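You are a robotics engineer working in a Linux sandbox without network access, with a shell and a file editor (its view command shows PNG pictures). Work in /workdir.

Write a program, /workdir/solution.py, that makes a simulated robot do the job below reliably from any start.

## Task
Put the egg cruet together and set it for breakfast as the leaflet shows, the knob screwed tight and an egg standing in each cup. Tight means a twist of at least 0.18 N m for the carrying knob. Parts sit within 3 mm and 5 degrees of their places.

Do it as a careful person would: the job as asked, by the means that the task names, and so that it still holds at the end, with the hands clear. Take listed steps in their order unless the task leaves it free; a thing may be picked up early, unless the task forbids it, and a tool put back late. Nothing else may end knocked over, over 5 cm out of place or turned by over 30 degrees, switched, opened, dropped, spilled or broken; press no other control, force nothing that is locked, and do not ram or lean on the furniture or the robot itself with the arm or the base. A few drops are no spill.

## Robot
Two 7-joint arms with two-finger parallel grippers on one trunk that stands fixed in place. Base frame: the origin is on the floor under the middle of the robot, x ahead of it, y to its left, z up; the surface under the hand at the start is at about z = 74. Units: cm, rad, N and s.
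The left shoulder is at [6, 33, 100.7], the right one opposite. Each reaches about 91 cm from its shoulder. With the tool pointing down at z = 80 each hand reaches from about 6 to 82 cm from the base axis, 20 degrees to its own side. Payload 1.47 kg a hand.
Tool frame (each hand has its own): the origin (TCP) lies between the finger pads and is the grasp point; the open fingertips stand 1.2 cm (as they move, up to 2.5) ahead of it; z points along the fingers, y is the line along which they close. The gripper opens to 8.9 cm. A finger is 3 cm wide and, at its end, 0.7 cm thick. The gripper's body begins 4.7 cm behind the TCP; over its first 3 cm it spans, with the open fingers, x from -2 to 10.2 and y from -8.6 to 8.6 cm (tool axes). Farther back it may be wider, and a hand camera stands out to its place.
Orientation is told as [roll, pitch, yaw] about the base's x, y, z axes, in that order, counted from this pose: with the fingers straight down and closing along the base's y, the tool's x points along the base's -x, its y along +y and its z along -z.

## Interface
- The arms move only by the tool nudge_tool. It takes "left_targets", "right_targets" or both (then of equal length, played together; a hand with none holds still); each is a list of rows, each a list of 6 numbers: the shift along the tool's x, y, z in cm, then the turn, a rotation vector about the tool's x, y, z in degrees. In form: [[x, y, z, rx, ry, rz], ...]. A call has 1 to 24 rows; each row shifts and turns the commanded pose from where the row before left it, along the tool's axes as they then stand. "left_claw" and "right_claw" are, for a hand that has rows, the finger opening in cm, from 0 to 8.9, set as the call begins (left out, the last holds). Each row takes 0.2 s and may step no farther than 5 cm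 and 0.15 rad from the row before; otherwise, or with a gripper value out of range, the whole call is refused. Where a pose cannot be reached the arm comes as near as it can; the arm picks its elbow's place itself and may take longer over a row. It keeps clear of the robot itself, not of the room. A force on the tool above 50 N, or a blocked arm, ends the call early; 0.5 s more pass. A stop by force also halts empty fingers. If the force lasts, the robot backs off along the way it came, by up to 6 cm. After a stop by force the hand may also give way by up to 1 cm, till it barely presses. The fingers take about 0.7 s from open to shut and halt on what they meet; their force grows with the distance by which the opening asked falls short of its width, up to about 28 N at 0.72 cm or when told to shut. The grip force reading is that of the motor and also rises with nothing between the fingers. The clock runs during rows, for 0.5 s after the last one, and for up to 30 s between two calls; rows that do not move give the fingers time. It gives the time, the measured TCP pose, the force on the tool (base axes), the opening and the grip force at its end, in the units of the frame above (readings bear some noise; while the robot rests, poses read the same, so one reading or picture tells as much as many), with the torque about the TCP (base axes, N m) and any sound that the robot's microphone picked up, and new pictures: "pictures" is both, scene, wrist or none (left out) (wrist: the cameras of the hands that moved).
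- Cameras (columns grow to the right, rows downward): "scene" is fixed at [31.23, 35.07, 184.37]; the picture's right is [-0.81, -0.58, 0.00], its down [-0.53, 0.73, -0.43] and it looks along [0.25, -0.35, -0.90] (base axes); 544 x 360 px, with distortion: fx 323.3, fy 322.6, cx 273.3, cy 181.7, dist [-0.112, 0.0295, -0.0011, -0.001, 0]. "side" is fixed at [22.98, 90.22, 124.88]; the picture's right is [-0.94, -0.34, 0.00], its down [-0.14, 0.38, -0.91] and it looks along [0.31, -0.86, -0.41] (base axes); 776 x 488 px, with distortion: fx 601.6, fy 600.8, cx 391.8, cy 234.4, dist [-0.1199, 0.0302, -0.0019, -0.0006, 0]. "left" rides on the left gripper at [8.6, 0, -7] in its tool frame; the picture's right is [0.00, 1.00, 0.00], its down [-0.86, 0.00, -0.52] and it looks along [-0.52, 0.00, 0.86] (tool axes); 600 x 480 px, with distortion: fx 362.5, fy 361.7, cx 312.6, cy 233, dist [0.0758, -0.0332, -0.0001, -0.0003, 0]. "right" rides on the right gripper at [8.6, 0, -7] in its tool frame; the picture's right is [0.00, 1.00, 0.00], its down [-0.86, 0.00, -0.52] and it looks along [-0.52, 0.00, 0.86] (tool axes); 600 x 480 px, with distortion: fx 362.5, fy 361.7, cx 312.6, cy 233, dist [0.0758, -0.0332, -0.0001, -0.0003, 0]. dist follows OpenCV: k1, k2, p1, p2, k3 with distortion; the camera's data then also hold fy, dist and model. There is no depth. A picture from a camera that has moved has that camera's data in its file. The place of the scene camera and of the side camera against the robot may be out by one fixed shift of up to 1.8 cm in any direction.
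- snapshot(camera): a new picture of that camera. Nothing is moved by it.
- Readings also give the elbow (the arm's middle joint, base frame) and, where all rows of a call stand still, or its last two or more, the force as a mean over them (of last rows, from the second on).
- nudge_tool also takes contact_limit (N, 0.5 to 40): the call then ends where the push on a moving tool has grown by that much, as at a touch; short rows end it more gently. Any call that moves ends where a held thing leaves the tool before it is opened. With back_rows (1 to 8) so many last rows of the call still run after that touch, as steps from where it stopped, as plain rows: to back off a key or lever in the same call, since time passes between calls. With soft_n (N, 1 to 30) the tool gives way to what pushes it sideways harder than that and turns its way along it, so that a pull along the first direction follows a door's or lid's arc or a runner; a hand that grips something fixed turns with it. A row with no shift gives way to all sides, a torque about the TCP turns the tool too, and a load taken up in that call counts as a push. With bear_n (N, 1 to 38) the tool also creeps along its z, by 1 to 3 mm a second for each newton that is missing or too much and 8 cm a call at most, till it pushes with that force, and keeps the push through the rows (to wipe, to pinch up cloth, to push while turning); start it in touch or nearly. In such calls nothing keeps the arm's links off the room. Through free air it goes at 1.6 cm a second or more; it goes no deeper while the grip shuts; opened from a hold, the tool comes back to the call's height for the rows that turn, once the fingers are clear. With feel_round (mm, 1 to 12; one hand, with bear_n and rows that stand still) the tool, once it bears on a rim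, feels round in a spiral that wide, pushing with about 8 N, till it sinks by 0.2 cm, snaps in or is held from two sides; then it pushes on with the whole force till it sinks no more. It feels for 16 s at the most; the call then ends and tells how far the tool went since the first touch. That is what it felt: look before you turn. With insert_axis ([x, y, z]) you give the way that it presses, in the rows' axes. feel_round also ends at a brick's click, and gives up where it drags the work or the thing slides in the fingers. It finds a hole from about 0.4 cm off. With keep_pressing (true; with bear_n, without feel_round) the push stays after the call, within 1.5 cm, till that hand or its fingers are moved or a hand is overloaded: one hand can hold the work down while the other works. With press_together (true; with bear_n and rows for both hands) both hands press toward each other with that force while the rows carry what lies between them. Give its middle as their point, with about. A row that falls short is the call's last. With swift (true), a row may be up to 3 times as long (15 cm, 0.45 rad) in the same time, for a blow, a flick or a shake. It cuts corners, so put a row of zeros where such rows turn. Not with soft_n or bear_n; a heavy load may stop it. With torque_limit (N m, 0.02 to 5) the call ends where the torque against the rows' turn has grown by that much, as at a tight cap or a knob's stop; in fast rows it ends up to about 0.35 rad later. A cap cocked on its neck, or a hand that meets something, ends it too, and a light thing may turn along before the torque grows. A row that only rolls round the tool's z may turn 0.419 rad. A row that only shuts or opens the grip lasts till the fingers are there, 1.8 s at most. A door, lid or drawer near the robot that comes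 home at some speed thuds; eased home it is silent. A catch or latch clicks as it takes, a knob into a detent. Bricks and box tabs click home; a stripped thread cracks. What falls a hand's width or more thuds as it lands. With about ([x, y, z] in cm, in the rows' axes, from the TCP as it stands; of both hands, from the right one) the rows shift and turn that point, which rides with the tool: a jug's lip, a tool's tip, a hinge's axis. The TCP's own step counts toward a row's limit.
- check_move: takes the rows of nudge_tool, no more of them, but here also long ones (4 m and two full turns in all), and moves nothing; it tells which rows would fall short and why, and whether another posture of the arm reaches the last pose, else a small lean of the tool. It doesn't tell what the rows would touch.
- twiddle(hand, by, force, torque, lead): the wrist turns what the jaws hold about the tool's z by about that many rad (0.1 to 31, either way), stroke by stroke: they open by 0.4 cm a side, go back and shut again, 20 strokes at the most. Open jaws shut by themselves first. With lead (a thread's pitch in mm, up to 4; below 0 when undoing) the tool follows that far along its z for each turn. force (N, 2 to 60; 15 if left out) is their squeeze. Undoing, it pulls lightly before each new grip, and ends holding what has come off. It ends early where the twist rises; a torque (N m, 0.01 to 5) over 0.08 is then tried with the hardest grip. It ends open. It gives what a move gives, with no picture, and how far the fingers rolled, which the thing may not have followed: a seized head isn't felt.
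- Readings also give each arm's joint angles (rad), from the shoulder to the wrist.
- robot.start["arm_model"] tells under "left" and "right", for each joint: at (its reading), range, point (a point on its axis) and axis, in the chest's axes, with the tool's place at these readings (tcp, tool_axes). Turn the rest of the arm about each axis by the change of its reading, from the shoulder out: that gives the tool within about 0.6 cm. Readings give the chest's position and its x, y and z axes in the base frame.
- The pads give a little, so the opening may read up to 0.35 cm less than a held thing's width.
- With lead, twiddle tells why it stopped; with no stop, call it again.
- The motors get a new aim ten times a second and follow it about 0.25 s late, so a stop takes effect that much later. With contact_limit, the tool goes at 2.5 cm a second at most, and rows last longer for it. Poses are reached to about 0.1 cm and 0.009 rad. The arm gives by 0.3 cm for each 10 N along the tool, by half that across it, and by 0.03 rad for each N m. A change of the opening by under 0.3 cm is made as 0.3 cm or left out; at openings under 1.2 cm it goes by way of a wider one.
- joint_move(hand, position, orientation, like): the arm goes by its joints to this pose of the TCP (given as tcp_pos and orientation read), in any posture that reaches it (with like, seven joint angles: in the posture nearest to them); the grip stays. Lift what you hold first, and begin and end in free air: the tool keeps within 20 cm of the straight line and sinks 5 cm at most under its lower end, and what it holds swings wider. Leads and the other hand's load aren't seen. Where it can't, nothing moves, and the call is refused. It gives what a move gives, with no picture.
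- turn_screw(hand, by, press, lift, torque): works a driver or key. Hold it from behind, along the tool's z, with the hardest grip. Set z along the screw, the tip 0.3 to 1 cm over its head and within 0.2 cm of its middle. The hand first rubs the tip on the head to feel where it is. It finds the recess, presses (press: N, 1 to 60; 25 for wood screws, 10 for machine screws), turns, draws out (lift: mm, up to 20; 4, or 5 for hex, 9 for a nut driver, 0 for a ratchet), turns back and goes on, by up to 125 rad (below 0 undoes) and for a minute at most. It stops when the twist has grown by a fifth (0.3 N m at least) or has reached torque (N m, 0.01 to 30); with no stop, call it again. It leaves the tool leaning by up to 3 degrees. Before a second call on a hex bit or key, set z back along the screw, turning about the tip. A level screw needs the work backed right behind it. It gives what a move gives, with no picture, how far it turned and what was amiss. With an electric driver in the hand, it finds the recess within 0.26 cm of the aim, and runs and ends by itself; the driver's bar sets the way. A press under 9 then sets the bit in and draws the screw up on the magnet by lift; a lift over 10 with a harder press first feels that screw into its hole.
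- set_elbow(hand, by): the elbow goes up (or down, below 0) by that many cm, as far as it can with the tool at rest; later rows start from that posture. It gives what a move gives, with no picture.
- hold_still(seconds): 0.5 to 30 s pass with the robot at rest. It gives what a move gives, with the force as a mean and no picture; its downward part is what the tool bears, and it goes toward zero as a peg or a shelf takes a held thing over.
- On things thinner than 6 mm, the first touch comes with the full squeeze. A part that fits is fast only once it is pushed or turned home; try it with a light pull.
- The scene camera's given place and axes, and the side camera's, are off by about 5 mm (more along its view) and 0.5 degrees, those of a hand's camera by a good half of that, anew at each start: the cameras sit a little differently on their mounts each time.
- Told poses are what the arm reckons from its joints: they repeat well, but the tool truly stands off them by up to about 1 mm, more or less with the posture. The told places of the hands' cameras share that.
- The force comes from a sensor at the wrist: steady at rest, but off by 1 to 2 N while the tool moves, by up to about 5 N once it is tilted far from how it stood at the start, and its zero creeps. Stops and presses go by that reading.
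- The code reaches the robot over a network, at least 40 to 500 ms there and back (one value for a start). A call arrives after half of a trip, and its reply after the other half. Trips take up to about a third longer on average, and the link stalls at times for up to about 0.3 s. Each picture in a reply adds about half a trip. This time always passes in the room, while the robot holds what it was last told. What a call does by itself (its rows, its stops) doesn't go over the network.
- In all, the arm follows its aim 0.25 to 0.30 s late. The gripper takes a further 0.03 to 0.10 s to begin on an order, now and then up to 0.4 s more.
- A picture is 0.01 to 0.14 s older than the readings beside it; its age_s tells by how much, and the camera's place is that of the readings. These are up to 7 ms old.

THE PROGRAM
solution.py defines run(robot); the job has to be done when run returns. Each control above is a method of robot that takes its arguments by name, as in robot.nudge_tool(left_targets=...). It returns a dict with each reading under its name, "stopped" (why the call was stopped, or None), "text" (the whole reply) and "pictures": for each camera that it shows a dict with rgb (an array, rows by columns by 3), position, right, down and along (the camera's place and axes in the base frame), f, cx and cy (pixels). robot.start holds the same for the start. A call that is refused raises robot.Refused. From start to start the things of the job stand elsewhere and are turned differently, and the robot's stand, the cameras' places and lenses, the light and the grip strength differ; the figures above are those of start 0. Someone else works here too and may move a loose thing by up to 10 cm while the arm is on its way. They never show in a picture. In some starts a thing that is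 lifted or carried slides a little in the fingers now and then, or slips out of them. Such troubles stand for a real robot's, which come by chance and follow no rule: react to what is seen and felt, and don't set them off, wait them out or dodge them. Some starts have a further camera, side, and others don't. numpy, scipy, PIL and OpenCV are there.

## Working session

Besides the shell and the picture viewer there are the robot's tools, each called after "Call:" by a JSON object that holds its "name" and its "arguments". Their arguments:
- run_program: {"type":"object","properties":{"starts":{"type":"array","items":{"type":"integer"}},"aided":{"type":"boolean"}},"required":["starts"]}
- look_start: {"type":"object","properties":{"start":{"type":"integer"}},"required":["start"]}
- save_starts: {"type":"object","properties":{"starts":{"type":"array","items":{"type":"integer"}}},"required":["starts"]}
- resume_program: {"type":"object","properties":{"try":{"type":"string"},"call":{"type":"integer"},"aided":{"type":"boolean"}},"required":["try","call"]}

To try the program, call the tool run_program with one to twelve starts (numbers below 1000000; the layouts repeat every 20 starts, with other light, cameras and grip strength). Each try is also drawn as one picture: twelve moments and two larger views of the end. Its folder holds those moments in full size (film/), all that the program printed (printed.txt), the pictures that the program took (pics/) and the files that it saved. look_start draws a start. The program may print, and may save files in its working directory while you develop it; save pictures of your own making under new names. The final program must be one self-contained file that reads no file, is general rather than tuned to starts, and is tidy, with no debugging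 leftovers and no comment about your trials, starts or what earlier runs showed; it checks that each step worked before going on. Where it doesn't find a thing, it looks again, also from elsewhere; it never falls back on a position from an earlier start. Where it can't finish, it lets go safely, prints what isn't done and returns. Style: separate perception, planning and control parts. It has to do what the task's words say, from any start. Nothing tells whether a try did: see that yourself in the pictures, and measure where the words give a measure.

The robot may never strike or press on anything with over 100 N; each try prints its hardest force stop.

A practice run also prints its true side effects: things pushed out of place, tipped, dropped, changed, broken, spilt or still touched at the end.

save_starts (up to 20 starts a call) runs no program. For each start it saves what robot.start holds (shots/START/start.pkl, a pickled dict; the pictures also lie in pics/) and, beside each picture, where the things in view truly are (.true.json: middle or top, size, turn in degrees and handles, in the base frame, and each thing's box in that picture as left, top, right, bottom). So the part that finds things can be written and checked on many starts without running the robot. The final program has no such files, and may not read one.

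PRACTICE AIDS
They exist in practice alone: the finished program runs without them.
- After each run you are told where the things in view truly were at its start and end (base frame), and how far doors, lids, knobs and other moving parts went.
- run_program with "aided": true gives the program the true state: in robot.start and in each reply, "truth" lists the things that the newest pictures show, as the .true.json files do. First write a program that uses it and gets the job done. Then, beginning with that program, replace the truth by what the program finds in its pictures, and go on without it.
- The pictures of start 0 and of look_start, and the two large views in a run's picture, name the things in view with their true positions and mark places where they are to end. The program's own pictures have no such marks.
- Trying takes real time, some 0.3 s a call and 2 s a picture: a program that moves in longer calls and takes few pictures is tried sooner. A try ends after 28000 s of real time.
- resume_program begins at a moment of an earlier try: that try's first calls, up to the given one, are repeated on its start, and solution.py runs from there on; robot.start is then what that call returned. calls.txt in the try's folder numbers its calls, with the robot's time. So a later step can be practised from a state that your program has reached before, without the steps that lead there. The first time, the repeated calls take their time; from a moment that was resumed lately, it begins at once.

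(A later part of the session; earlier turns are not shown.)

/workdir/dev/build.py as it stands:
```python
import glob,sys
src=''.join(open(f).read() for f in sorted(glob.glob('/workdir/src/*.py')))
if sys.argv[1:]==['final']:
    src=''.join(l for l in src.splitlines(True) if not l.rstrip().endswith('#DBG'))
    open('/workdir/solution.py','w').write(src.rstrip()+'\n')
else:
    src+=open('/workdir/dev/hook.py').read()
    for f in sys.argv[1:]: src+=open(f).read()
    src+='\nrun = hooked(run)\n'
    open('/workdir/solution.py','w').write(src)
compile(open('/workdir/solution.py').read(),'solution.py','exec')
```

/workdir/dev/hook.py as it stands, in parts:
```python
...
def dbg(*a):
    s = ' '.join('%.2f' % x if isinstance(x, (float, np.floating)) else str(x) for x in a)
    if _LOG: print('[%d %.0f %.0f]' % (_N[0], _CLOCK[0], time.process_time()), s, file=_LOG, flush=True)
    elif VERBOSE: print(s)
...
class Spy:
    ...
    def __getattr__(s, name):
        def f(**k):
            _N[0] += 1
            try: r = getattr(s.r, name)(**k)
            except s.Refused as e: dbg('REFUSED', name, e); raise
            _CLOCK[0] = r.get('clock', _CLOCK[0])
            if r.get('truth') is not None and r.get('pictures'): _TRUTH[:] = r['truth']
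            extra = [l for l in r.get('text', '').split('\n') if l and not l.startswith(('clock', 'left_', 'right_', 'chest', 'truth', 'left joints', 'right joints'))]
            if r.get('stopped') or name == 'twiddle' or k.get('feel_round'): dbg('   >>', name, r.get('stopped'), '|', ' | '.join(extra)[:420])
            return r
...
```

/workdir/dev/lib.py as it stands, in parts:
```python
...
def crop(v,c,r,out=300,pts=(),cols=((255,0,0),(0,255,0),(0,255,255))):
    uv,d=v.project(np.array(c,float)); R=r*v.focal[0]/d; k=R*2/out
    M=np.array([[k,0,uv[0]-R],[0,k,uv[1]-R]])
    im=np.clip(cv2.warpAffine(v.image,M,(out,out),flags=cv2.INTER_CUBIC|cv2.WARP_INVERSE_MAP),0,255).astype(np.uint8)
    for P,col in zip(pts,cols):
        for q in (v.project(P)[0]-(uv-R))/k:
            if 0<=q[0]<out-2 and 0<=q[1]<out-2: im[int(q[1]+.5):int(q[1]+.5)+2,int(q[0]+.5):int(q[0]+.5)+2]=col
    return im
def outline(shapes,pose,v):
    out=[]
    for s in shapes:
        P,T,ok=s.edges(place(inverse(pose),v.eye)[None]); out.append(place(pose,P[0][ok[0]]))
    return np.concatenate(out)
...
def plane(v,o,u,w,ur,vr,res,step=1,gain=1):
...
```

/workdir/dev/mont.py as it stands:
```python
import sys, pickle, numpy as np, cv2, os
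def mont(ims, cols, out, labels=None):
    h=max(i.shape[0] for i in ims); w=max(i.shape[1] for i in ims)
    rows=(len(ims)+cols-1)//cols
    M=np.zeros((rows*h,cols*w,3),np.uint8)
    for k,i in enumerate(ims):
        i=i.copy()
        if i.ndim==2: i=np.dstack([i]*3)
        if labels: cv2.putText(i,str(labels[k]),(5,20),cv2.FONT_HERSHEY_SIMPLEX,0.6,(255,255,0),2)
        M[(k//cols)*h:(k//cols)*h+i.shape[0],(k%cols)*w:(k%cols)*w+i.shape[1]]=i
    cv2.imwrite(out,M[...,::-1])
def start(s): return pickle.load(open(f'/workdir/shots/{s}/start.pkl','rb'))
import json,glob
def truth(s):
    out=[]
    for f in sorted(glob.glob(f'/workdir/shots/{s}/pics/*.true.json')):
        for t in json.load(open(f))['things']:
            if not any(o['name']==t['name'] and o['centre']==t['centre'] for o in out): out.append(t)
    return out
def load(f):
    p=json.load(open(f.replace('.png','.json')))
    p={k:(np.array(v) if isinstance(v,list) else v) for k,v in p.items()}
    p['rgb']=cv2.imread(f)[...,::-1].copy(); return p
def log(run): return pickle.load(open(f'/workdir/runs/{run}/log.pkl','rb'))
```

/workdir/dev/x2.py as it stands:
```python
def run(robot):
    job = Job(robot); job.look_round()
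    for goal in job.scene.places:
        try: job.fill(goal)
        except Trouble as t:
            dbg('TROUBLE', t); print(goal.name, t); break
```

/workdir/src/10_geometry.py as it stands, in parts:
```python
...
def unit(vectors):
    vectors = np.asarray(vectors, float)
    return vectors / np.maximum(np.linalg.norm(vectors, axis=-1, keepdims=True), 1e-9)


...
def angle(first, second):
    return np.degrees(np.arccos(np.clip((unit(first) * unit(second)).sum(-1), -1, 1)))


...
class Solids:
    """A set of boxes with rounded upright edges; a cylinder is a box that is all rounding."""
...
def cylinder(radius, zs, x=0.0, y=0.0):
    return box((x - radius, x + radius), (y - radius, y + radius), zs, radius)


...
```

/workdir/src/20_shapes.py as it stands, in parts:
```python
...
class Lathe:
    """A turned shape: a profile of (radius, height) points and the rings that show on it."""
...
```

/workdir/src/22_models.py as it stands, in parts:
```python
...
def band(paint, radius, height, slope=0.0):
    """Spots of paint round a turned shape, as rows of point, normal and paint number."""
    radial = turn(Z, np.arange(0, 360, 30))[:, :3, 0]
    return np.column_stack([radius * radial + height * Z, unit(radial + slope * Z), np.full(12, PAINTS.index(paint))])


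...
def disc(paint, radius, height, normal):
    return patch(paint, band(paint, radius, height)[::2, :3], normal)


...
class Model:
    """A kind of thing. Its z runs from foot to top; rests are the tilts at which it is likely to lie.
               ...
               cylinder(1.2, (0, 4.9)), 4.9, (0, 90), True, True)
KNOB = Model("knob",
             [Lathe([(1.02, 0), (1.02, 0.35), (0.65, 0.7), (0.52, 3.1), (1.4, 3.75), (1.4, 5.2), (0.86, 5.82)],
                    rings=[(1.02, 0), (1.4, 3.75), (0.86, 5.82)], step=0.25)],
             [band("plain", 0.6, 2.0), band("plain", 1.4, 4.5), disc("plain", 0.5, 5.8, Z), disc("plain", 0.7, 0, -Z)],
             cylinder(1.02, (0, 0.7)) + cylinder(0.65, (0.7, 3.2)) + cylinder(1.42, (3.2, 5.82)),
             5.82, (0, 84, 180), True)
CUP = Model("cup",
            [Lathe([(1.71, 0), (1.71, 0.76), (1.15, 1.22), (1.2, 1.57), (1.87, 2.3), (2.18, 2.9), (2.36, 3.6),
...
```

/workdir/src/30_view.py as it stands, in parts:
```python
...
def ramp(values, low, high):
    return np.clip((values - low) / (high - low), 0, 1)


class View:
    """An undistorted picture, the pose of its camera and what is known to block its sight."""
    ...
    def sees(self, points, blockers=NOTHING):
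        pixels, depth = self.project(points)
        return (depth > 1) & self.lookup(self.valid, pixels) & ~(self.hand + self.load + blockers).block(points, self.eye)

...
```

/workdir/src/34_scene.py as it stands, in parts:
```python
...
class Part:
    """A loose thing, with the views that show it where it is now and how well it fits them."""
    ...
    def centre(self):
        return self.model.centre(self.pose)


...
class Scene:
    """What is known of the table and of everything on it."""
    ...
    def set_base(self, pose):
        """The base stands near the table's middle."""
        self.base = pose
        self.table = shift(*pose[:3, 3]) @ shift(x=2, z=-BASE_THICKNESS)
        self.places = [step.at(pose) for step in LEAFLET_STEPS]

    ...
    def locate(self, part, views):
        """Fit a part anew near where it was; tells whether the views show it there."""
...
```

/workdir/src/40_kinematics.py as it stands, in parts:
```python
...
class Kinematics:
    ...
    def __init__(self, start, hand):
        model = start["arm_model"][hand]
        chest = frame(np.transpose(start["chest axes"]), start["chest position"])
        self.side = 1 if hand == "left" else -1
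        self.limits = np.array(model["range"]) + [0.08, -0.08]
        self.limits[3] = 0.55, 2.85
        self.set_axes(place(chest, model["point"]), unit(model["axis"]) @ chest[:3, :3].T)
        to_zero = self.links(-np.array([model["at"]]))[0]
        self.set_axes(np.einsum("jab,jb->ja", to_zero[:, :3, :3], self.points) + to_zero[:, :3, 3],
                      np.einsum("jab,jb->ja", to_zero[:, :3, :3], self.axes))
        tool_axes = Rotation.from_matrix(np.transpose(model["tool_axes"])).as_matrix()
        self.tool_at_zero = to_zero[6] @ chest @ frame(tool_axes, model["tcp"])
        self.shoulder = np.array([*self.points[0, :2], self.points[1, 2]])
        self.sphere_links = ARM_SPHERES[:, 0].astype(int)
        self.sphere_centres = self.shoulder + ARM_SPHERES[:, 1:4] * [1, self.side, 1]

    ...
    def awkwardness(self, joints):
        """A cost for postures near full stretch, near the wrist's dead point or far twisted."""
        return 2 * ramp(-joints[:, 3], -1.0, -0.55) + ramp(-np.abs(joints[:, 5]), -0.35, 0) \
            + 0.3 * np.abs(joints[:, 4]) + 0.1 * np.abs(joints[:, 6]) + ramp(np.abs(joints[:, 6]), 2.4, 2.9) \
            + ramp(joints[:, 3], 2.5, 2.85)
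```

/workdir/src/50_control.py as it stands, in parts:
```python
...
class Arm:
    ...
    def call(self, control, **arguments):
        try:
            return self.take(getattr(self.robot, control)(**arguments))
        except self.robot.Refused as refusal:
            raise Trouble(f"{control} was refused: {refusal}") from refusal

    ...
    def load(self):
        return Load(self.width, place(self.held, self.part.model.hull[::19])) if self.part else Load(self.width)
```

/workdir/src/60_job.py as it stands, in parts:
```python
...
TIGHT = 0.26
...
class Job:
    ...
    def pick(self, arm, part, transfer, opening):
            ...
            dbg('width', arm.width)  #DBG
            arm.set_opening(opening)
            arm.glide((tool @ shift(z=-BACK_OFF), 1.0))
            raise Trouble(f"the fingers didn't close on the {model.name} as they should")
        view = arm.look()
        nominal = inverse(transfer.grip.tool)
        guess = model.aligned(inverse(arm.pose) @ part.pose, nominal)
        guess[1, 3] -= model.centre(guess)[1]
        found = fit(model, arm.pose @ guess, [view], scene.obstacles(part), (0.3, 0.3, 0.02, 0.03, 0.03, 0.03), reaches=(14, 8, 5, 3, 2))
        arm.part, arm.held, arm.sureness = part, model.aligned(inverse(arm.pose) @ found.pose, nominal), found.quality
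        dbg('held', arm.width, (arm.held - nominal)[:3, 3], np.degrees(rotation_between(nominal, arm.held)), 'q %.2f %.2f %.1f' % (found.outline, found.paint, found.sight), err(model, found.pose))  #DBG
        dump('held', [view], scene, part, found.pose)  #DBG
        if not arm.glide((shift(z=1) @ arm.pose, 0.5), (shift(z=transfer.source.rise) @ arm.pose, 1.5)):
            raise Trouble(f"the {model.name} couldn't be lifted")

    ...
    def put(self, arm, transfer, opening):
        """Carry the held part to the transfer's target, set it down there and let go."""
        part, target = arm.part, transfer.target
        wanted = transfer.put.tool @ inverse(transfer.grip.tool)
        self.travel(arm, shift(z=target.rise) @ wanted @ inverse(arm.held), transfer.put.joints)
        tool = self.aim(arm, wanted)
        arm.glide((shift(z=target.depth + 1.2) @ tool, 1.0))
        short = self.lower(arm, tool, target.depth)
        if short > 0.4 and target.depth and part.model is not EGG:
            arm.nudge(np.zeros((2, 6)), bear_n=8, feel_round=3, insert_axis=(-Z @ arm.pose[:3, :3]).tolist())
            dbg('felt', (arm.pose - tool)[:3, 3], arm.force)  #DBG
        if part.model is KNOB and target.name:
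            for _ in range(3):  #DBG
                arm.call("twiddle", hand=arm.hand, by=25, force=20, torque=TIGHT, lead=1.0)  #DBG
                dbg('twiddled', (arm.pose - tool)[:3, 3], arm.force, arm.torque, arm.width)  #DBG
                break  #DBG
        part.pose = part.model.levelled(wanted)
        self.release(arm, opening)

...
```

Call:
{"name": "resume_program", "arguments": {"try": "009_start0", "call": 172}}

```text
start 0: the program ran to its end; ended at 490 s after 4 calls; force stops 0; side effects: none; picture: runs/010_start0/film.png
truly, at the start (base frame, cm): wooden column middle [42.5, 23.5, 76.4], turned 20.0 degrees; spoon bar middle [76.3, 34.1, 75.4], turned -91.0 degrees; egg cup middle [60.5, 43.8, 77.1], turned 67.0 degrees; boiled egg middle [51.4, -15.0, 76.8], turned 69.0 degrees; egg cup middle [66.2, 29.8, 77.1], turned 142.0 degrees; boiled egg middle [48.1, -34.1, 76.8], turned 81.0 degrees; egg cup middle [67.4, 39.3, 77.1], turned -91.0 degrees; boiled egg middle [65.9, -16.0, 77.9], turned -90.0 degrees; egg cup middle [56.7, 19.5, 77.1], turned 77.0 degrees; boiled egg middle [74.2, -44.5, 76.2], turned 63.0 degrees; egg spoon middle [74.4, -14.5, 80.7], turned -90.0 degrees; egg spoon middle [74.4, -19.0, 80.7], turned -90.0 degrees; egg spoon middle [74.4, -23.5, 80.7], turned -90.0 degrees; egg spoon middle [74.4, -28.0, 80.7], turned -90.0 degrees; salt pot middle [68.1, -34.3, 77.7], turned -20.0 degrees; pepper pot middle [62.3, -23.5, 77.7], turned 13.0 degrees
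truly, at the end (base frame, cm): wooden column middle [63.3, 2.5, 78.1], turned -45.0 degrees; spoon bar middle [63.2, 2.5, 81.1], turned 90.0 degrees; egg cup middle [60.5, 43.8, 77.1], turned 67.0 degrees; boiled egg middle [51.4, -15.0, 76.8], turned 69.0 degrees; egg cup middle [66.2, 29.8, 77.1], turned 142.0 degrees; boiled egg middle [48.1, -34.1, 76.8], turned 81.0 degrees; egg cup middle [67.4, 39.3, 77.1], turned -91.0 degrees; boiled egg middle [65.9, -16.0, 77.9], turned -90.0 degrees; egg cup middle [56.7, 19.5, 77.1], turned 77.0 degrees; boiled egg middle [74.2, -44.5, 76.2], turned 63.0 degrees; egg spoon middle [74.4, -14.5, 80.7], turned -90.0 degrees; egg spoon middle [74.4, -19.0, 80.7], turned -90.0 degrees; egg spoon middle [74.4, -23.5, 80.7], turned -90.0 degrees; egg spoon middle [74.4, -28.0, 80.7], turned -90.0 degrees; salt pot middle [68.1, -34.3, 77.7], turned -20.0 degrees; pepper pot middle [62.3, -23.5, 77.7], turned 13.0 degrees
```

```bash
cd /workdir; cat runs/010_start0/log.txt | cut -c1-600; ls runs/010_start0
```

```text
{'stopped': None, 'clock': 424.8, 'left_tcp_pos': [63.23, 2.37, 87.53], 'left_orientation': [-0.016, -0.012, 0.201], 'left_force': [0.3, -0.1, 0.0], 'left_mean force': [0.41, -0.04, 0.02], 'left_ft_torque': [-0.01, 0.03, -0.01], 'left_gripper_width': 4.15, 'left_grip_force': 0.0, 'fingers rolled': 12.008, 'strokes': 5, 'pictures': {}}
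['clock: 424.8', 'fingers rolled: 12.008', 'strokes: 5']
{'stopped': 'the twist at the wrist rose to the torque asked for', 'clock': 467.6, 'left_tcp_pos': [63.21, 2.33, 87.31], 'left_orientation': [-0.003, 0.023, 2.463], 'left_force': [0.2, 0.1, -0.2], 'left_mean force': [0.34, 0.04, -0.17], 'left_ft_torque': [-0.02, 0.01, 0.0], 'left_gripper_width': 4.2, 'left_grip_force': 0.0, 'fingers rolled': 6.842, 'strokes': 5, 'pictures': {}}
['clock: 467.6', 'fingers rolled: 6.842', 'strokes: 5', 'stopped: the twist at the wrist rose to the torque asked for']
{'stopped': 'the twist at the wrist rose to the torque asked for', 'clock': 478.6, 'left_tcp_pos': [63.23, 2.32, 87.3], 'left_orientation': [-0.002, 0.023, 2.465], 'left_force': [0.2, 0.1, -0.5], 'left_mean force': [0.2, 0.02, -0.5], 'left_ft_torque': [-0.03, 0.01, 0.0], 'left_gripper_width': 4.12, 'left_grip_force': 0.0, 'fingers rolled': 0.0, 'strokes': 2, 'pictures': {}}
['clock: 478.6', 'fingers rolled: 0.0', 'strokes: 2', 'stopped: the twist at the wrist rose to the torque asked for']
{'stopped': 'the twist at the wrist rose to the torque asked for', 'clock': 489.9, 'left_tcp_pos': [63.24, 2.31, 87.3], 'left_orientation': [0.0, 0.023, 2.465], 'left_force': [0.2, 0.2, -0.6], 'left_mean force': [0.28, 0.13, -0.55], 'left_ft_torque': [-0.05, 0.02, 0.0], 'left_gripper_width': 4.12, 'left_grip_force': 0.1, 'fingers rolled': 0.0, 'strokes': 2, 'pictures': {}}
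['clock: 489.9', 'fingers rolled: 0.0', 'strokes: 2', 'stopped: the twist at the wrist rose to the torque asked for']
calls.txt
film
film.png
log.txt
printed.txt
solution.py
```

```bash
cd /workdir/dev; cat >> lib.py <<'E'
MODELS={m.name:m for m in STOCK}
def loaddump(f):
    d=pickle.load(open(f,'rb')); views=[]
    for o in d['views']:
        v=View(o['pic']); v.pose=o['pose']; v.told=o['told']; v.hand=Solids(*o['hand']); views.append(v)
    sc=Scene.__new__(Scene); sc.set_base(d['base']); sc.table=d['table']; sc.trays=d['trays']; sc.furniture=Solids(*d['furn'])
    sc.holders=[h.at(sc.trays[-1]) for h in TRAY_HOLDERS]; sc.parts=[Part(MODELS[n],p) for n,p in d['parts']]
    part=d['part'] and Part(MODELS[d['part'][0]],d['part'][1])
    _TRUTH[:]=d['truth']
    return views,sc,part,d
def seen(model,pose,v,blockers=NOTHING):
    P=outline(model.shapes,pose,v); return P[v.sees(P,blockers)]
E
cat > vd.py <<'E'
exec(open('/workdir/dev/lib.py').read())
import sys
run=glob.glob(f'/workdir/runs/{sys.argv[1]}*')[0]; size=int(sys.argv[2]); ims=[];lab=[]
for n in sys.argv[3:]:
    for f in sorted(glob.glob(f'{run}/d{n}*.pkl')):
        views,sc,part,d=loaddump(f)
        pose=d['pose']
        if pose is None: sc.parts.append(part); sc.locate(part,views); pose=part.pose
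        for v in views:
            pts=[seen(part.model,pose,v)]+([seen(BASE,d['basefit'],v,part.model.solids.at(pose))] if d['basefit'] is not None else [])
            im=crop(v,part.model.centre(pose),max(3.6,part.model.height*0.6,(part.model is BAR)*5),size,pts)
            ims.append(np.clip(im*(200/np.percentile(im,97)),0,255).astype(np.uint8)); lab.append(f.split('/')[-1][1:-4])
mont(ims,max(1,1320//size),'/workdir/tmp/a.png',lab)
E
python vd.py 009_start0 330 087 090 116 121 144 150 165 168 191 182 >/dev/null
```

```text
(no output)
```

View /workdir/tmp/a.png

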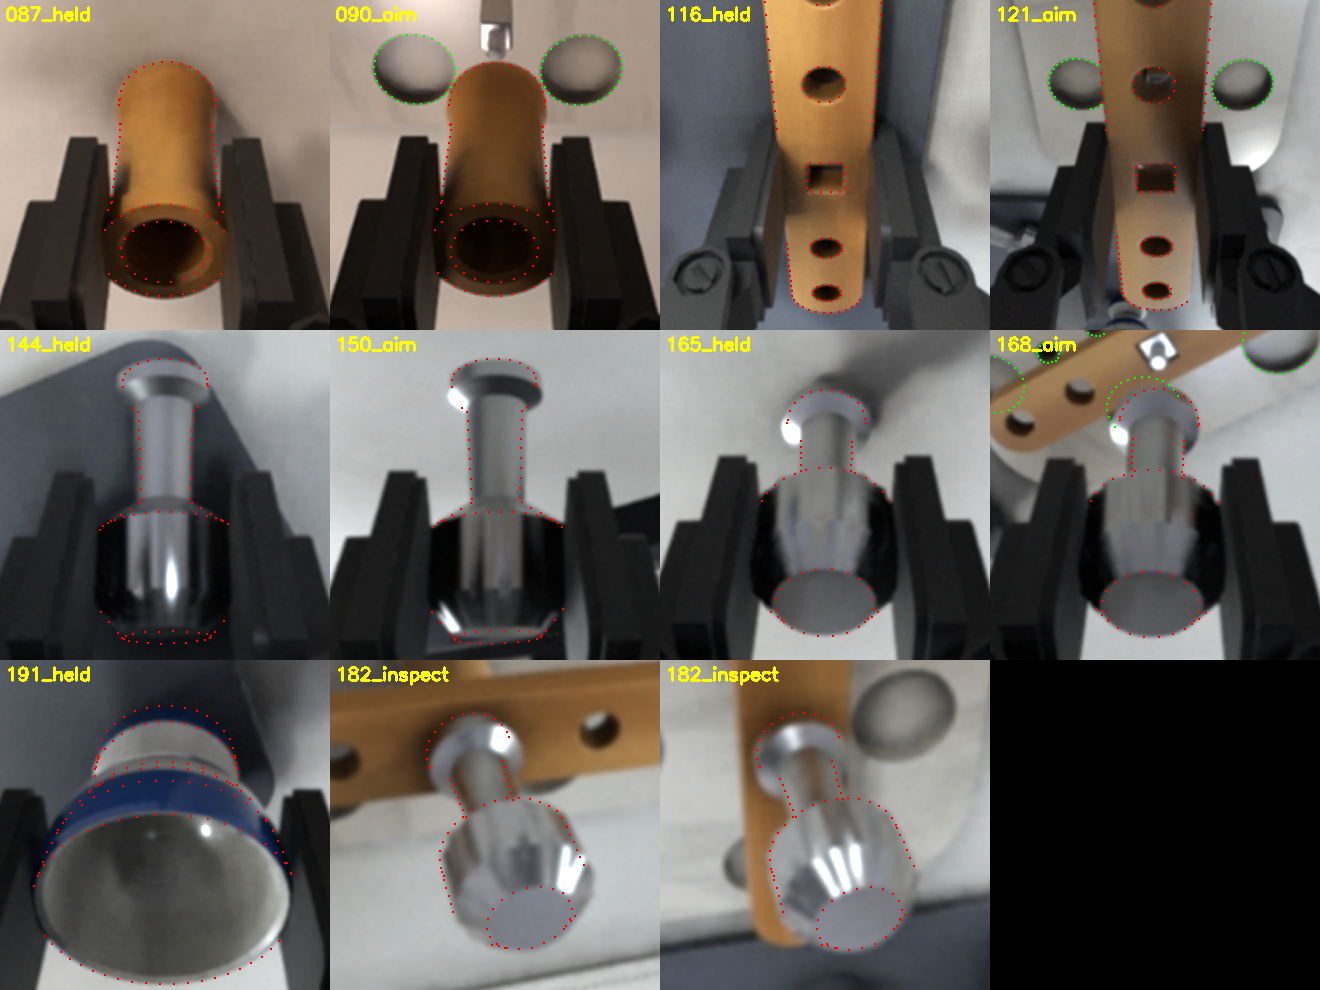

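```bash
cd /workdir/dev; cat > t17.py <<'E'
exec(open('/workdir/dev/lib.py').read())
run='/workdir/runs/009_start0/'
ims=[]
for f in ('d144_held','d150_aim','d165_held','d159_inspect'):
    views,sc,part,d=loaddump(run+f+'.pkl'); pose=d['pose']
    if pose is None: sc.parts.append(part); sc.locate(part,views); pose=part.pose
    v=views[-1]
    ax=pose[:3,2]; ray=unit(v.eye-KNOB.centre(pose)); u=unit(np.cross(ax,ray))
    print(f,angle(ax,ray))
    im=plane(v,pose[:3,3],u,ax,(-2,2),(-1.5,7),0.0125,0.5,1)
    g=(255*(im/255.)**0.6).astype(np.uint8); ims.append(g)
mont(ims,4,'/workdir/tmp/a.png')
E
python t17.py
```

```text
d144_held 69.87356815764383
d150_aim 69.74922566040397
d165_held 39.936139407277885
locate knob [47.   14.24 76.74] t2 h-77 q 0.61 1.00 2.0 
d159_inspect 40.0593335137093
```

View /workdir/tmp/a.png

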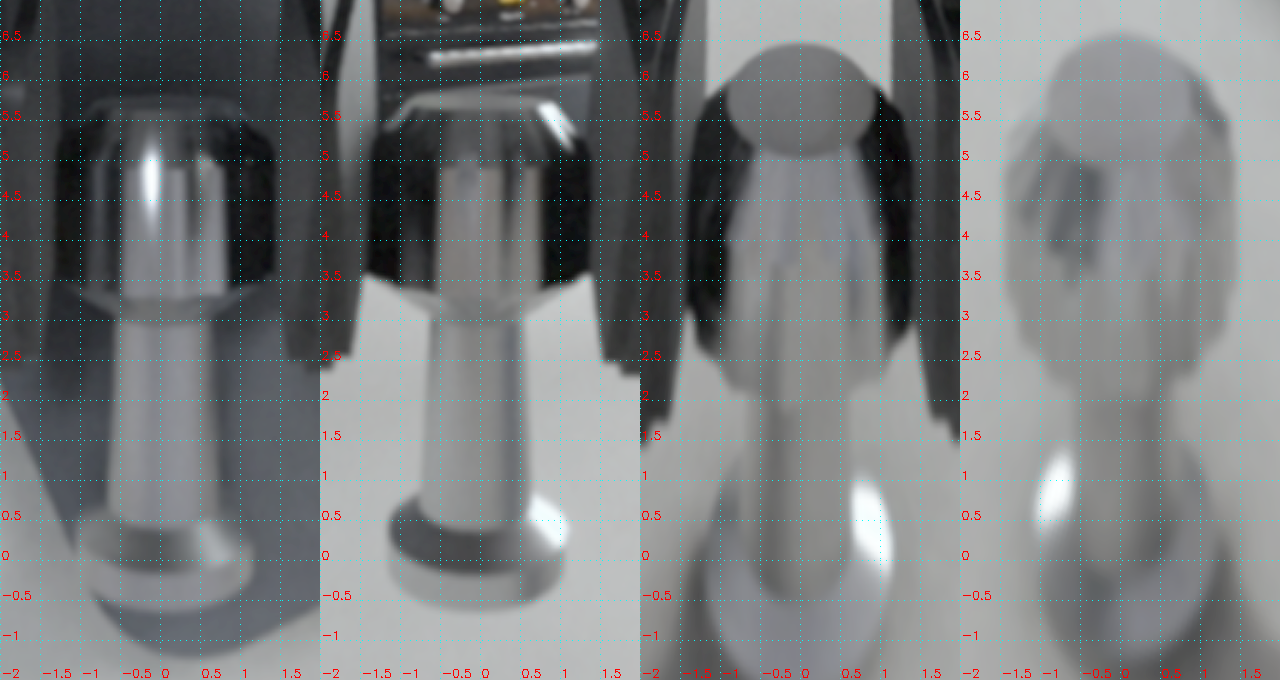

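```bash
cd /workdir; python - <<'E'
p='src/22_models.py'; s=open(p).read()
a=s.index('KNOB = Model'); b=s.index('CUP = Model')
s=s[:a]+'''KNOB = Model("knob",
             [Lathe([(1.1, 0), (1.1, 0.4), (0.7, 0.7), (0.56, 3.2), (1.4, 3.7), (1.4, 5.1), (0.9, 5.8)],
                    rings=[(1.1, 0), (1.1, 0.4), (1.4, 3.7), (0.9, 5.8)], step=0.25)],
             [band("plain", 0.6, 2.0), band("plain", 1.4, 4.5), disc("plain", 0.5, 5.8, Z), disc("plain", 0.7, 0, -Z)],
             cylinder(1.1, (0, 0.7)) + cylinder(0.7, (0.7, 3.2)) + cylinder(1.42, (3.2, 5.8)), 5.8, (0, 85, 180), True)
'''+s[b:]
open(p,'w').write(s)
p='src/40_kinematics.py'; s=open(p).read()
s=s.replace("self.limits[3] = 0.55, 2.85","self.limits[3] = 0.45, 2.9")
s=s.replace("2 * ramp(-joints[:, 3], -1.0, -0.55) +","2 * ramp(-joints[:, 3], -1.1, -0.7) + 8 * ramp(-joints[:, 3], -0.7, -0.45) \\\n            +").replace("+ ramp(-np.abs(joints[:, 5]), -0.35, 0) \\\n            + 0.3","+ ramp(-np.abs(joints[:, 5]), -0.35, 0) + 0.3")
open(p,'w').write(s)
p='src/60_job.py'; s=open(p).read()
s=s.replace('''            for _ in range(3):  #DBG
                arm.call("twiddle", hand=arm.hand, by=25, force=20, torque=TIGHT, lead=1.0)  #DBG
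                dbg('twiddled', (arm.pose - tool)[:3, 3], arm.force, arm.torque, arm.width)  #DBG
                break  #DBG
''','''            for _ in range(6):
                reply = arm.call("twiddle", hand=arm.hand, by=15, force=20, torque=TIGHT, lead=1.0)
                dbg('twiddled', (arm.pose - tool)[:3, 3], arm.force, arm.torque, arm.width)  #DBG
                if arm.stopped:
                    break
''')
s=s.replace("(0.3, 0.3, 0.02, 0.03, 0.03, 0.03), reaches=(14","(0.3, 0.3, 0.02, 0.01, 0.01, 0.03), reaches=(14")
open(p,'w').write(s)
p='dev/hook.py'; s=open(p).read()
s=s.replace("dbg('   >>', name, r.get('stopped'), '|', ' | '.join(extra)[:420])","dbg('   >>', name, str(r.get('stopped')).split('; the comm')[0].replace('the force on the tool changed by as much as was asked', 'touch'), '|', ' | '.join(e for e in extra if not e.startswith('stopped'))[:200])")
s=s.replace("if r.get('stopped') or name","if r.get('stopped') or any('sound' in e or 'hear' in e for e in extra) or name")
open(p,'w').write(s)
E
grep -n "awkwardness(self" -A6 src/40_kinematics.py; cd dev; python build.py x2.py
```

```text
106:    def awkwardness(self, joints):
107-        """A cost for postures near full stretch, near the wrist's dead point or far twisted."""
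108-        return 2 * ramp(-joints[:, 3], -1.1, -0.7) + 8 * ramp(-joints[:, 3], -0.7, -0.45) \
109-            + ramp(-np.abs(joints[:, 5]), -0.35, 0) + 0.3 * np.abs(joints[:, 4]) + 0.1 * np.abs(joints[:, 6]) + ramp(np.abs(joints[:, 6]), 2.4, 2.9) \
110-            + ramp(joints[:, 3], 2.5, 2.85)
111-
112-
```

Call:
{"name": "run_program", "arguments": {"starts": [0], "aided": true}}

```text
start 0: the program ran to its end; ended at 484 s after 190 calls; force stops 0; side effects: cruet cup3 is still touched; picture: runs/011_start0/film.png
truly, at the start (base frame, cm): wooden column middle [42.5, 23.5, 76.4], turned 20.0 degrees; spoon bar middle [76.3, 34.1, 75.4], turned -91.0 degrees; egg cup middle [60.5, 43.8, 77.1], turned 67.0 degrees; boiled egg middle [51.4, -15.0, 76.8], turned 69.0 degrees; egg cup middle [66.2, 29.8, 77.1], turned 142.0 degrees; boiled egg middle [48.1, -34.1, 76.8], turned 81.0 degrees; egg cup middle [67.4, 39.3, 77.1], turned -91.0 degrees; boiled egg middle [65.9, -16.0, 77.9], turned -90.0 degrees; egg cup middle [56.7, 19.5, 77.1], turned 77.0 degrees; boiled egg middle [74.2, -44.5, 76.2], turned 63.0 degrees; egg spoon middle [74.4, -14.5, 80.7], turned -90.0 degrees; egg spoon middle [74.4, -19.0, 80.7], turned -90.0 degrees; egg spoon middle [74.4, -23.5, 80.7], turned -90.0 degrees; egg spoon middle [74.4, -28.0, 80.7], turned -90.0 degrees; salt pot middle [68.1, -34.3, 77.7], turned -20.0 degrees; pepper pot middle [62.3, -23.5, 77.7], turned 13.0 degrees
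truly, at the end (base frame, cm): wooden column middle [63.4, 2.6, 78.1], turned 41.0 degrees; spoon bar middle [63.3, 2.6, 81.1], turned 91.0 degrees; egg cup middle [60.5, 43.8, 77.1], turned 67.0 degrees; boiled egg middle [51.4, -15.0, 76.8], turned 69.0 degrees; egg cup middle [66.2, 29.8, 77.1], turned 142.0 degrees; boiled egg middle [48.1, -34.1, 76.8], turned 81.0 degrees; egg cup middle [67.4, 39.3, 77.1], turned -91.0 degrees; boiled egg middle [65.9, -16.0, 77.9], turned -90.0 degrees; egg cup middle [56.7, 19.5, 82.2], turned 78.0 degrees; boiled egg middle [74.2, -44.5, 76.2], turned 63.0 degrees; egg spoon middle [74.4, -14.5, 80.7], turned -90.0 degrees; egg spoon middle [74.4, -19.0, 80.7], turned -90.0 degrees; egg spoon middle [74.4, -23.5, 80.7], turned -90.0 degrees; egg spoon middle [74.4, -28.0, 80.7], turned -90.0 degrees; salt pot middle [68.1, -34.3, 77.7], turned -20.0 degrees; pepper pot middle [62.3, -23.5, 77.7], turned 13.0 degrees
cup 1 a pose is out of reach
```

```bash
cd /workdir; cat runs/011_start0/log.txt | grep -v " found " | tail -n +5| cut -c1-200 | grep -E "plan|lowered|felt|twiddl|aim|TROUBLE|held"
```

```text
[79 139 21] plan column ['L:0.0+0.2+0.1(t0>0)']
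[86 153 21] held 2.35 [ 0.03 -0.   -0.  ] [-0.28  0.13  0.  ] q 0.53 0.99 0.9 ERR [ 0.13 -0.16 -0.01] truth tilt 0
[90 158 21] aim held moved [ 0.01  0.   -0.08] [ 0.13 -0.56  0.  ] q 0.64 0.96 0.9 base [ 0.01 -0.   -0.  ] q 0.95 1.00 ERR [ 0.09 -0.17  0.11] truth tilt 1
[93 168 21] lowered [ 0.14 -0.02  0.09] [0.2 0.  0.5] 2.35
[106 189 22] plan spoon bar ['L:0.0+1.7+1.3(t0>0)']
[114 204 22] held 2.56 [-0.   -0.01 -0.04] [-0.36 -0.56  0.12] q 0.79 1.00 0.8 ERR [ 0.12 -0.24 -0.05] truth tilt 0
[119 212 23] aim held moved [ 0.01  0.02 -0.08] [-0.1   0.37 -0.13] q 0.78 0.62 0.8 base [0.01 0.01 0.  ] q 0.97 0.52 ERR [ 0.05 -0.17 -0.02] truth tilt 1
[121 217 23] lowered [-0.01 -0.01  0.8 ] [-0.1  0.3 -0.1] 2.56
[122 220 23]    >> nudge_tool stopped in row 2 (left hand): it sank and bears again, or is held from two sides | the left tool went since the first touch: [-0.08, 0.06, -0.82]
[122 220 23] felt [-0.08  0.08 -0.01] [0.4 0.  0.6]
[135 238 25] plan knob ['L:0.9+1.1+0.3(t54>30)@t0', 'L:0.0+0.0+0.0(t0>0)']
[142 252 25] held 2.76 [ 0.01 -0.07 -0.01] [ 0.94 -0.63 -0.55] q 0.43 1.00 0.9 
[148 261 26] aim held moved [-0.09  0.03  0.08] [-0.28 -1.81  0.12] q 0.62 1.00 0.9 base [0. 0. 0.] q 0.00 0.00 
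[150 265 26] lowered [-0.06  0.03  0.01] [0.4 1.1 2.3] 2.76
[157 274 27] plan knob ['L:0.0+0.0+0.0(t1>0)']
[163 285 27] held 2.81 [-0.01  0.01  0.01] [-0.19 -0.04  0.  ] q 0.55 1.00 0.9 
[166 290 27] aim held moved [-0.02 -0.01  0.01] [ 0.01 -0.04  0.  ] q 0.65 1.00 0.9 base [ 0.   -0.01 -0.  ] q 0.90 0.74 
[168 294 27] lowered [ 0.01 -0.05  0.87] [0.5 0.  0.2] 2.81
[169 298 27]    >> nudge_tool stopped in row 2 (left hand): it sank and bears again, or is held from two sides | the left tool went since the first touch: [-0.13, 0.11, -0.51]
[169 298 27] felt [-0.1   0.07  0.37] [0.4 0.2 0.9]
[170 349 27]    >> twiddle None | fingers rolled: 14.992 | strokes: 6
[170 349 27] twiddled [0.1  0.05 0.16] [ 0.5 -0.1  0.2] [0.02 0.06 0.  ] 4.15
[171 409 27]    >> twiddle None | fingers rolled: 14.992 | strokes: 6
[171 409 27] twiddled [-0.04  0.03 -0.03] [0.3 0.1 0.1] [-0.03  0.03  0.  ] 4.12
[172 455 27]    >> twiddle the twist at the wrist rose to the torque asked for | fingers rolled: 7.976 | strokes: 5
[172 455 27] twiddled [-0.05  0.08 -0.22] [ 0.2 -0.1  0.1] [0.01 0.02 0.  ] 4.12
[184 472 29] plan cup 1 ['L:0.0+0.0+3.1(t0>0)']
[189 482 29] held 4.84 [0.   0.03 0.01] [-0.23  2.33  0.  ] q 0.49 0.71 0.9 ERR [-0.13 -0.12 -0.1 ] truth tilt 0
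[190 484 29] TROUBLE a pose is out of reach
```

```bash
cd /workdir; ls -la src dev; wc -l src/*.py; ls runs | tail -5
```

```text
dev:
total 140
drwxr-xr-x 2 agent agent 4096 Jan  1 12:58 .
drwxr-xr-x 9 agent agent 4096 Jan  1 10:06 ..
-rw-r--r-- 1 agent agent  511 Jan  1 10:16 build.py
-rw-r--r-- 1 agent agent 1268 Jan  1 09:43 e2.py
-rw-r--r-- 1 agent agent  896 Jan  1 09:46 e3.py
-rw-r--r-- 1 agent agent 1996 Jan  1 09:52 e4.py
-rw-r--r-- 1 agent agent 3373 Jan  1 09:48 fitlib.py
-rw-r--r-- 1 agent agent 2785 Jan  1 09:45 geo.py
-rw-r--r-- 1 agent agent 3535 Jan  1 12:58 hook.py
-rw-r--r-- 1 agent agent 2824 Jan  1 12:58 lib.py
-rw-r--r-- 1 agent agent 1148 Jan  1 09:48 mont.py
-rw-r--r-- 1 agent agent  598 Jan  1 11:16 surv.py
-rw-r--r-- 1 agent agent 1230 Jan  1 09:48 t1.py
-rw-r--r-- 1 agent agent  815 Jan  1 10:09 t10.py
-rw-r--r-- 1 agent agent  644 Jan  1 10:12 t11.py
-rw-r--r-- 1 agent agent 1117 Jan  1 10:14 t12.py
-rw-r--r-- 1 agent agent  338 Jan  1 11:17 t13.py
-rw-r--r-- 1 agent agent  982 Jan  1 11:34 t14.py
-rw-r--r-- 1 agent agent  634 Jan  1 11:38 t15.py
-rw-r--r-- 1 agent agent 1600 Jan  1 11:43 t16.py
-rw-r--r-- 1 agent agent  558 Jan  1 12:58 t17.py
-rw-r--r-- 1 agent agent 2175 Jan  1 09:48 t2.py
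-rw-r--r-- 1 agent agent 2540 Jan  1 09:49 t3.py
-rw-r--r-- 1 agent agent  552 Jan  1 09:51 t4.py
-rw-r--r-- 1 agent agent  852 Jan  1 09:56 t5.py
-rw-r--r-- 1 agent agent  696 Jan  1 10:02 t6.py
-rw-r--r-- 1 agent agent 4446 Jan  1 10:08 t7.py
-rw-r--r-- 1 agent agent 1797 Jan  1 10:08 t8.py
-rw-r--r-- 1 agent agent 1064 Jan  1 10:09 t9.py
-rw-r--r-- 1 agent agent  803 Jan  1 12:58 vd.py
-rw-r--r-- 1 agent agent   44 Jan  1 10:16 x1.py
-rw-r--r-- 1 agent agent  204 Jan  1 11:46 x2.py
-rw-r--r-- 1 agent agent 5616 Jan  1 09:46 xlib.py

src:
total 132
drwxr-xr-x 2 agent agent  4096 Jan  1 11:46 .
drwxr-xr-x 9 agent agent  4096 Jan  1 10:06 ..
-rw-r--r-- 1 agent agent   416 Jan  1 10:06 00_head.py
-rw-r--r-- 1 agent agent  6707 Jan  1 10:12 10_geometry.py
-rw-r--r-- 1 agent agent  5289 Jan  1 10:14 20_shapes.py
-rw-r--r-- 1 agent agent  8893 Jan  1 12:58 22_models.py
-rw-r--r-- 1 agent agent  2468 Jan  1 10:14 24_hand.py
-rw-r--r-- 1 agent agent  1442 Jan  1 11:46 26_leaflet.py
-rw-r--r-- 1 agent agent  6385 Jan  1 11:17 30_view.py
-rw-r--r-- 1 agent agent  9868 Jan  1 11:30 32_fit.py
-rw-r--r-- 1 agent agent 10753 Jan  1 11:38 34_scene.py
-rw-r--r-- 1 agent agent   355 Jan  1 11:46 36_held.py
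-rw-r--r-- 1 agent agent  6077 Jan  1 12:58 40_kinematics.py
-rw-r--r-- 1 agent agent  2961 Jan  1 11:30 42_routes.py
-rw-r--r-- 1 agent agent  2286 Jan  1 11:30 44_grips.py
-rw-r--r-- 1 agent agent  8758 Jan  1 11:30 46_transfers.py
-rw-r--r-- 1 agent agent  4053 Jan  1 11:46 50_control.py
-rw-r--r-- 1 agent agent 13265 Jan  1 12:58 60_job.py
   12 src/00_head.py
  162 src/10_geometry.py
   94 src/20_shapes.py
  160 src/22_models.py
   41 src/24_hand.py
   32 src/26_leaflet.py
  116 src/30_view.py
  191 src/32_fit.py
  192 src/34_scene.py
    7 src/36_held.py
  112 src/40_kinematics.py
   63 src/42_routes.py
   43 src/44_grips.py
  165 src/46_transfers.py
   86 src/50_control.py
  253 src/60_job.py
 1729 total
008_start38
008_start39
009_start0
010_start0
011_start0
```

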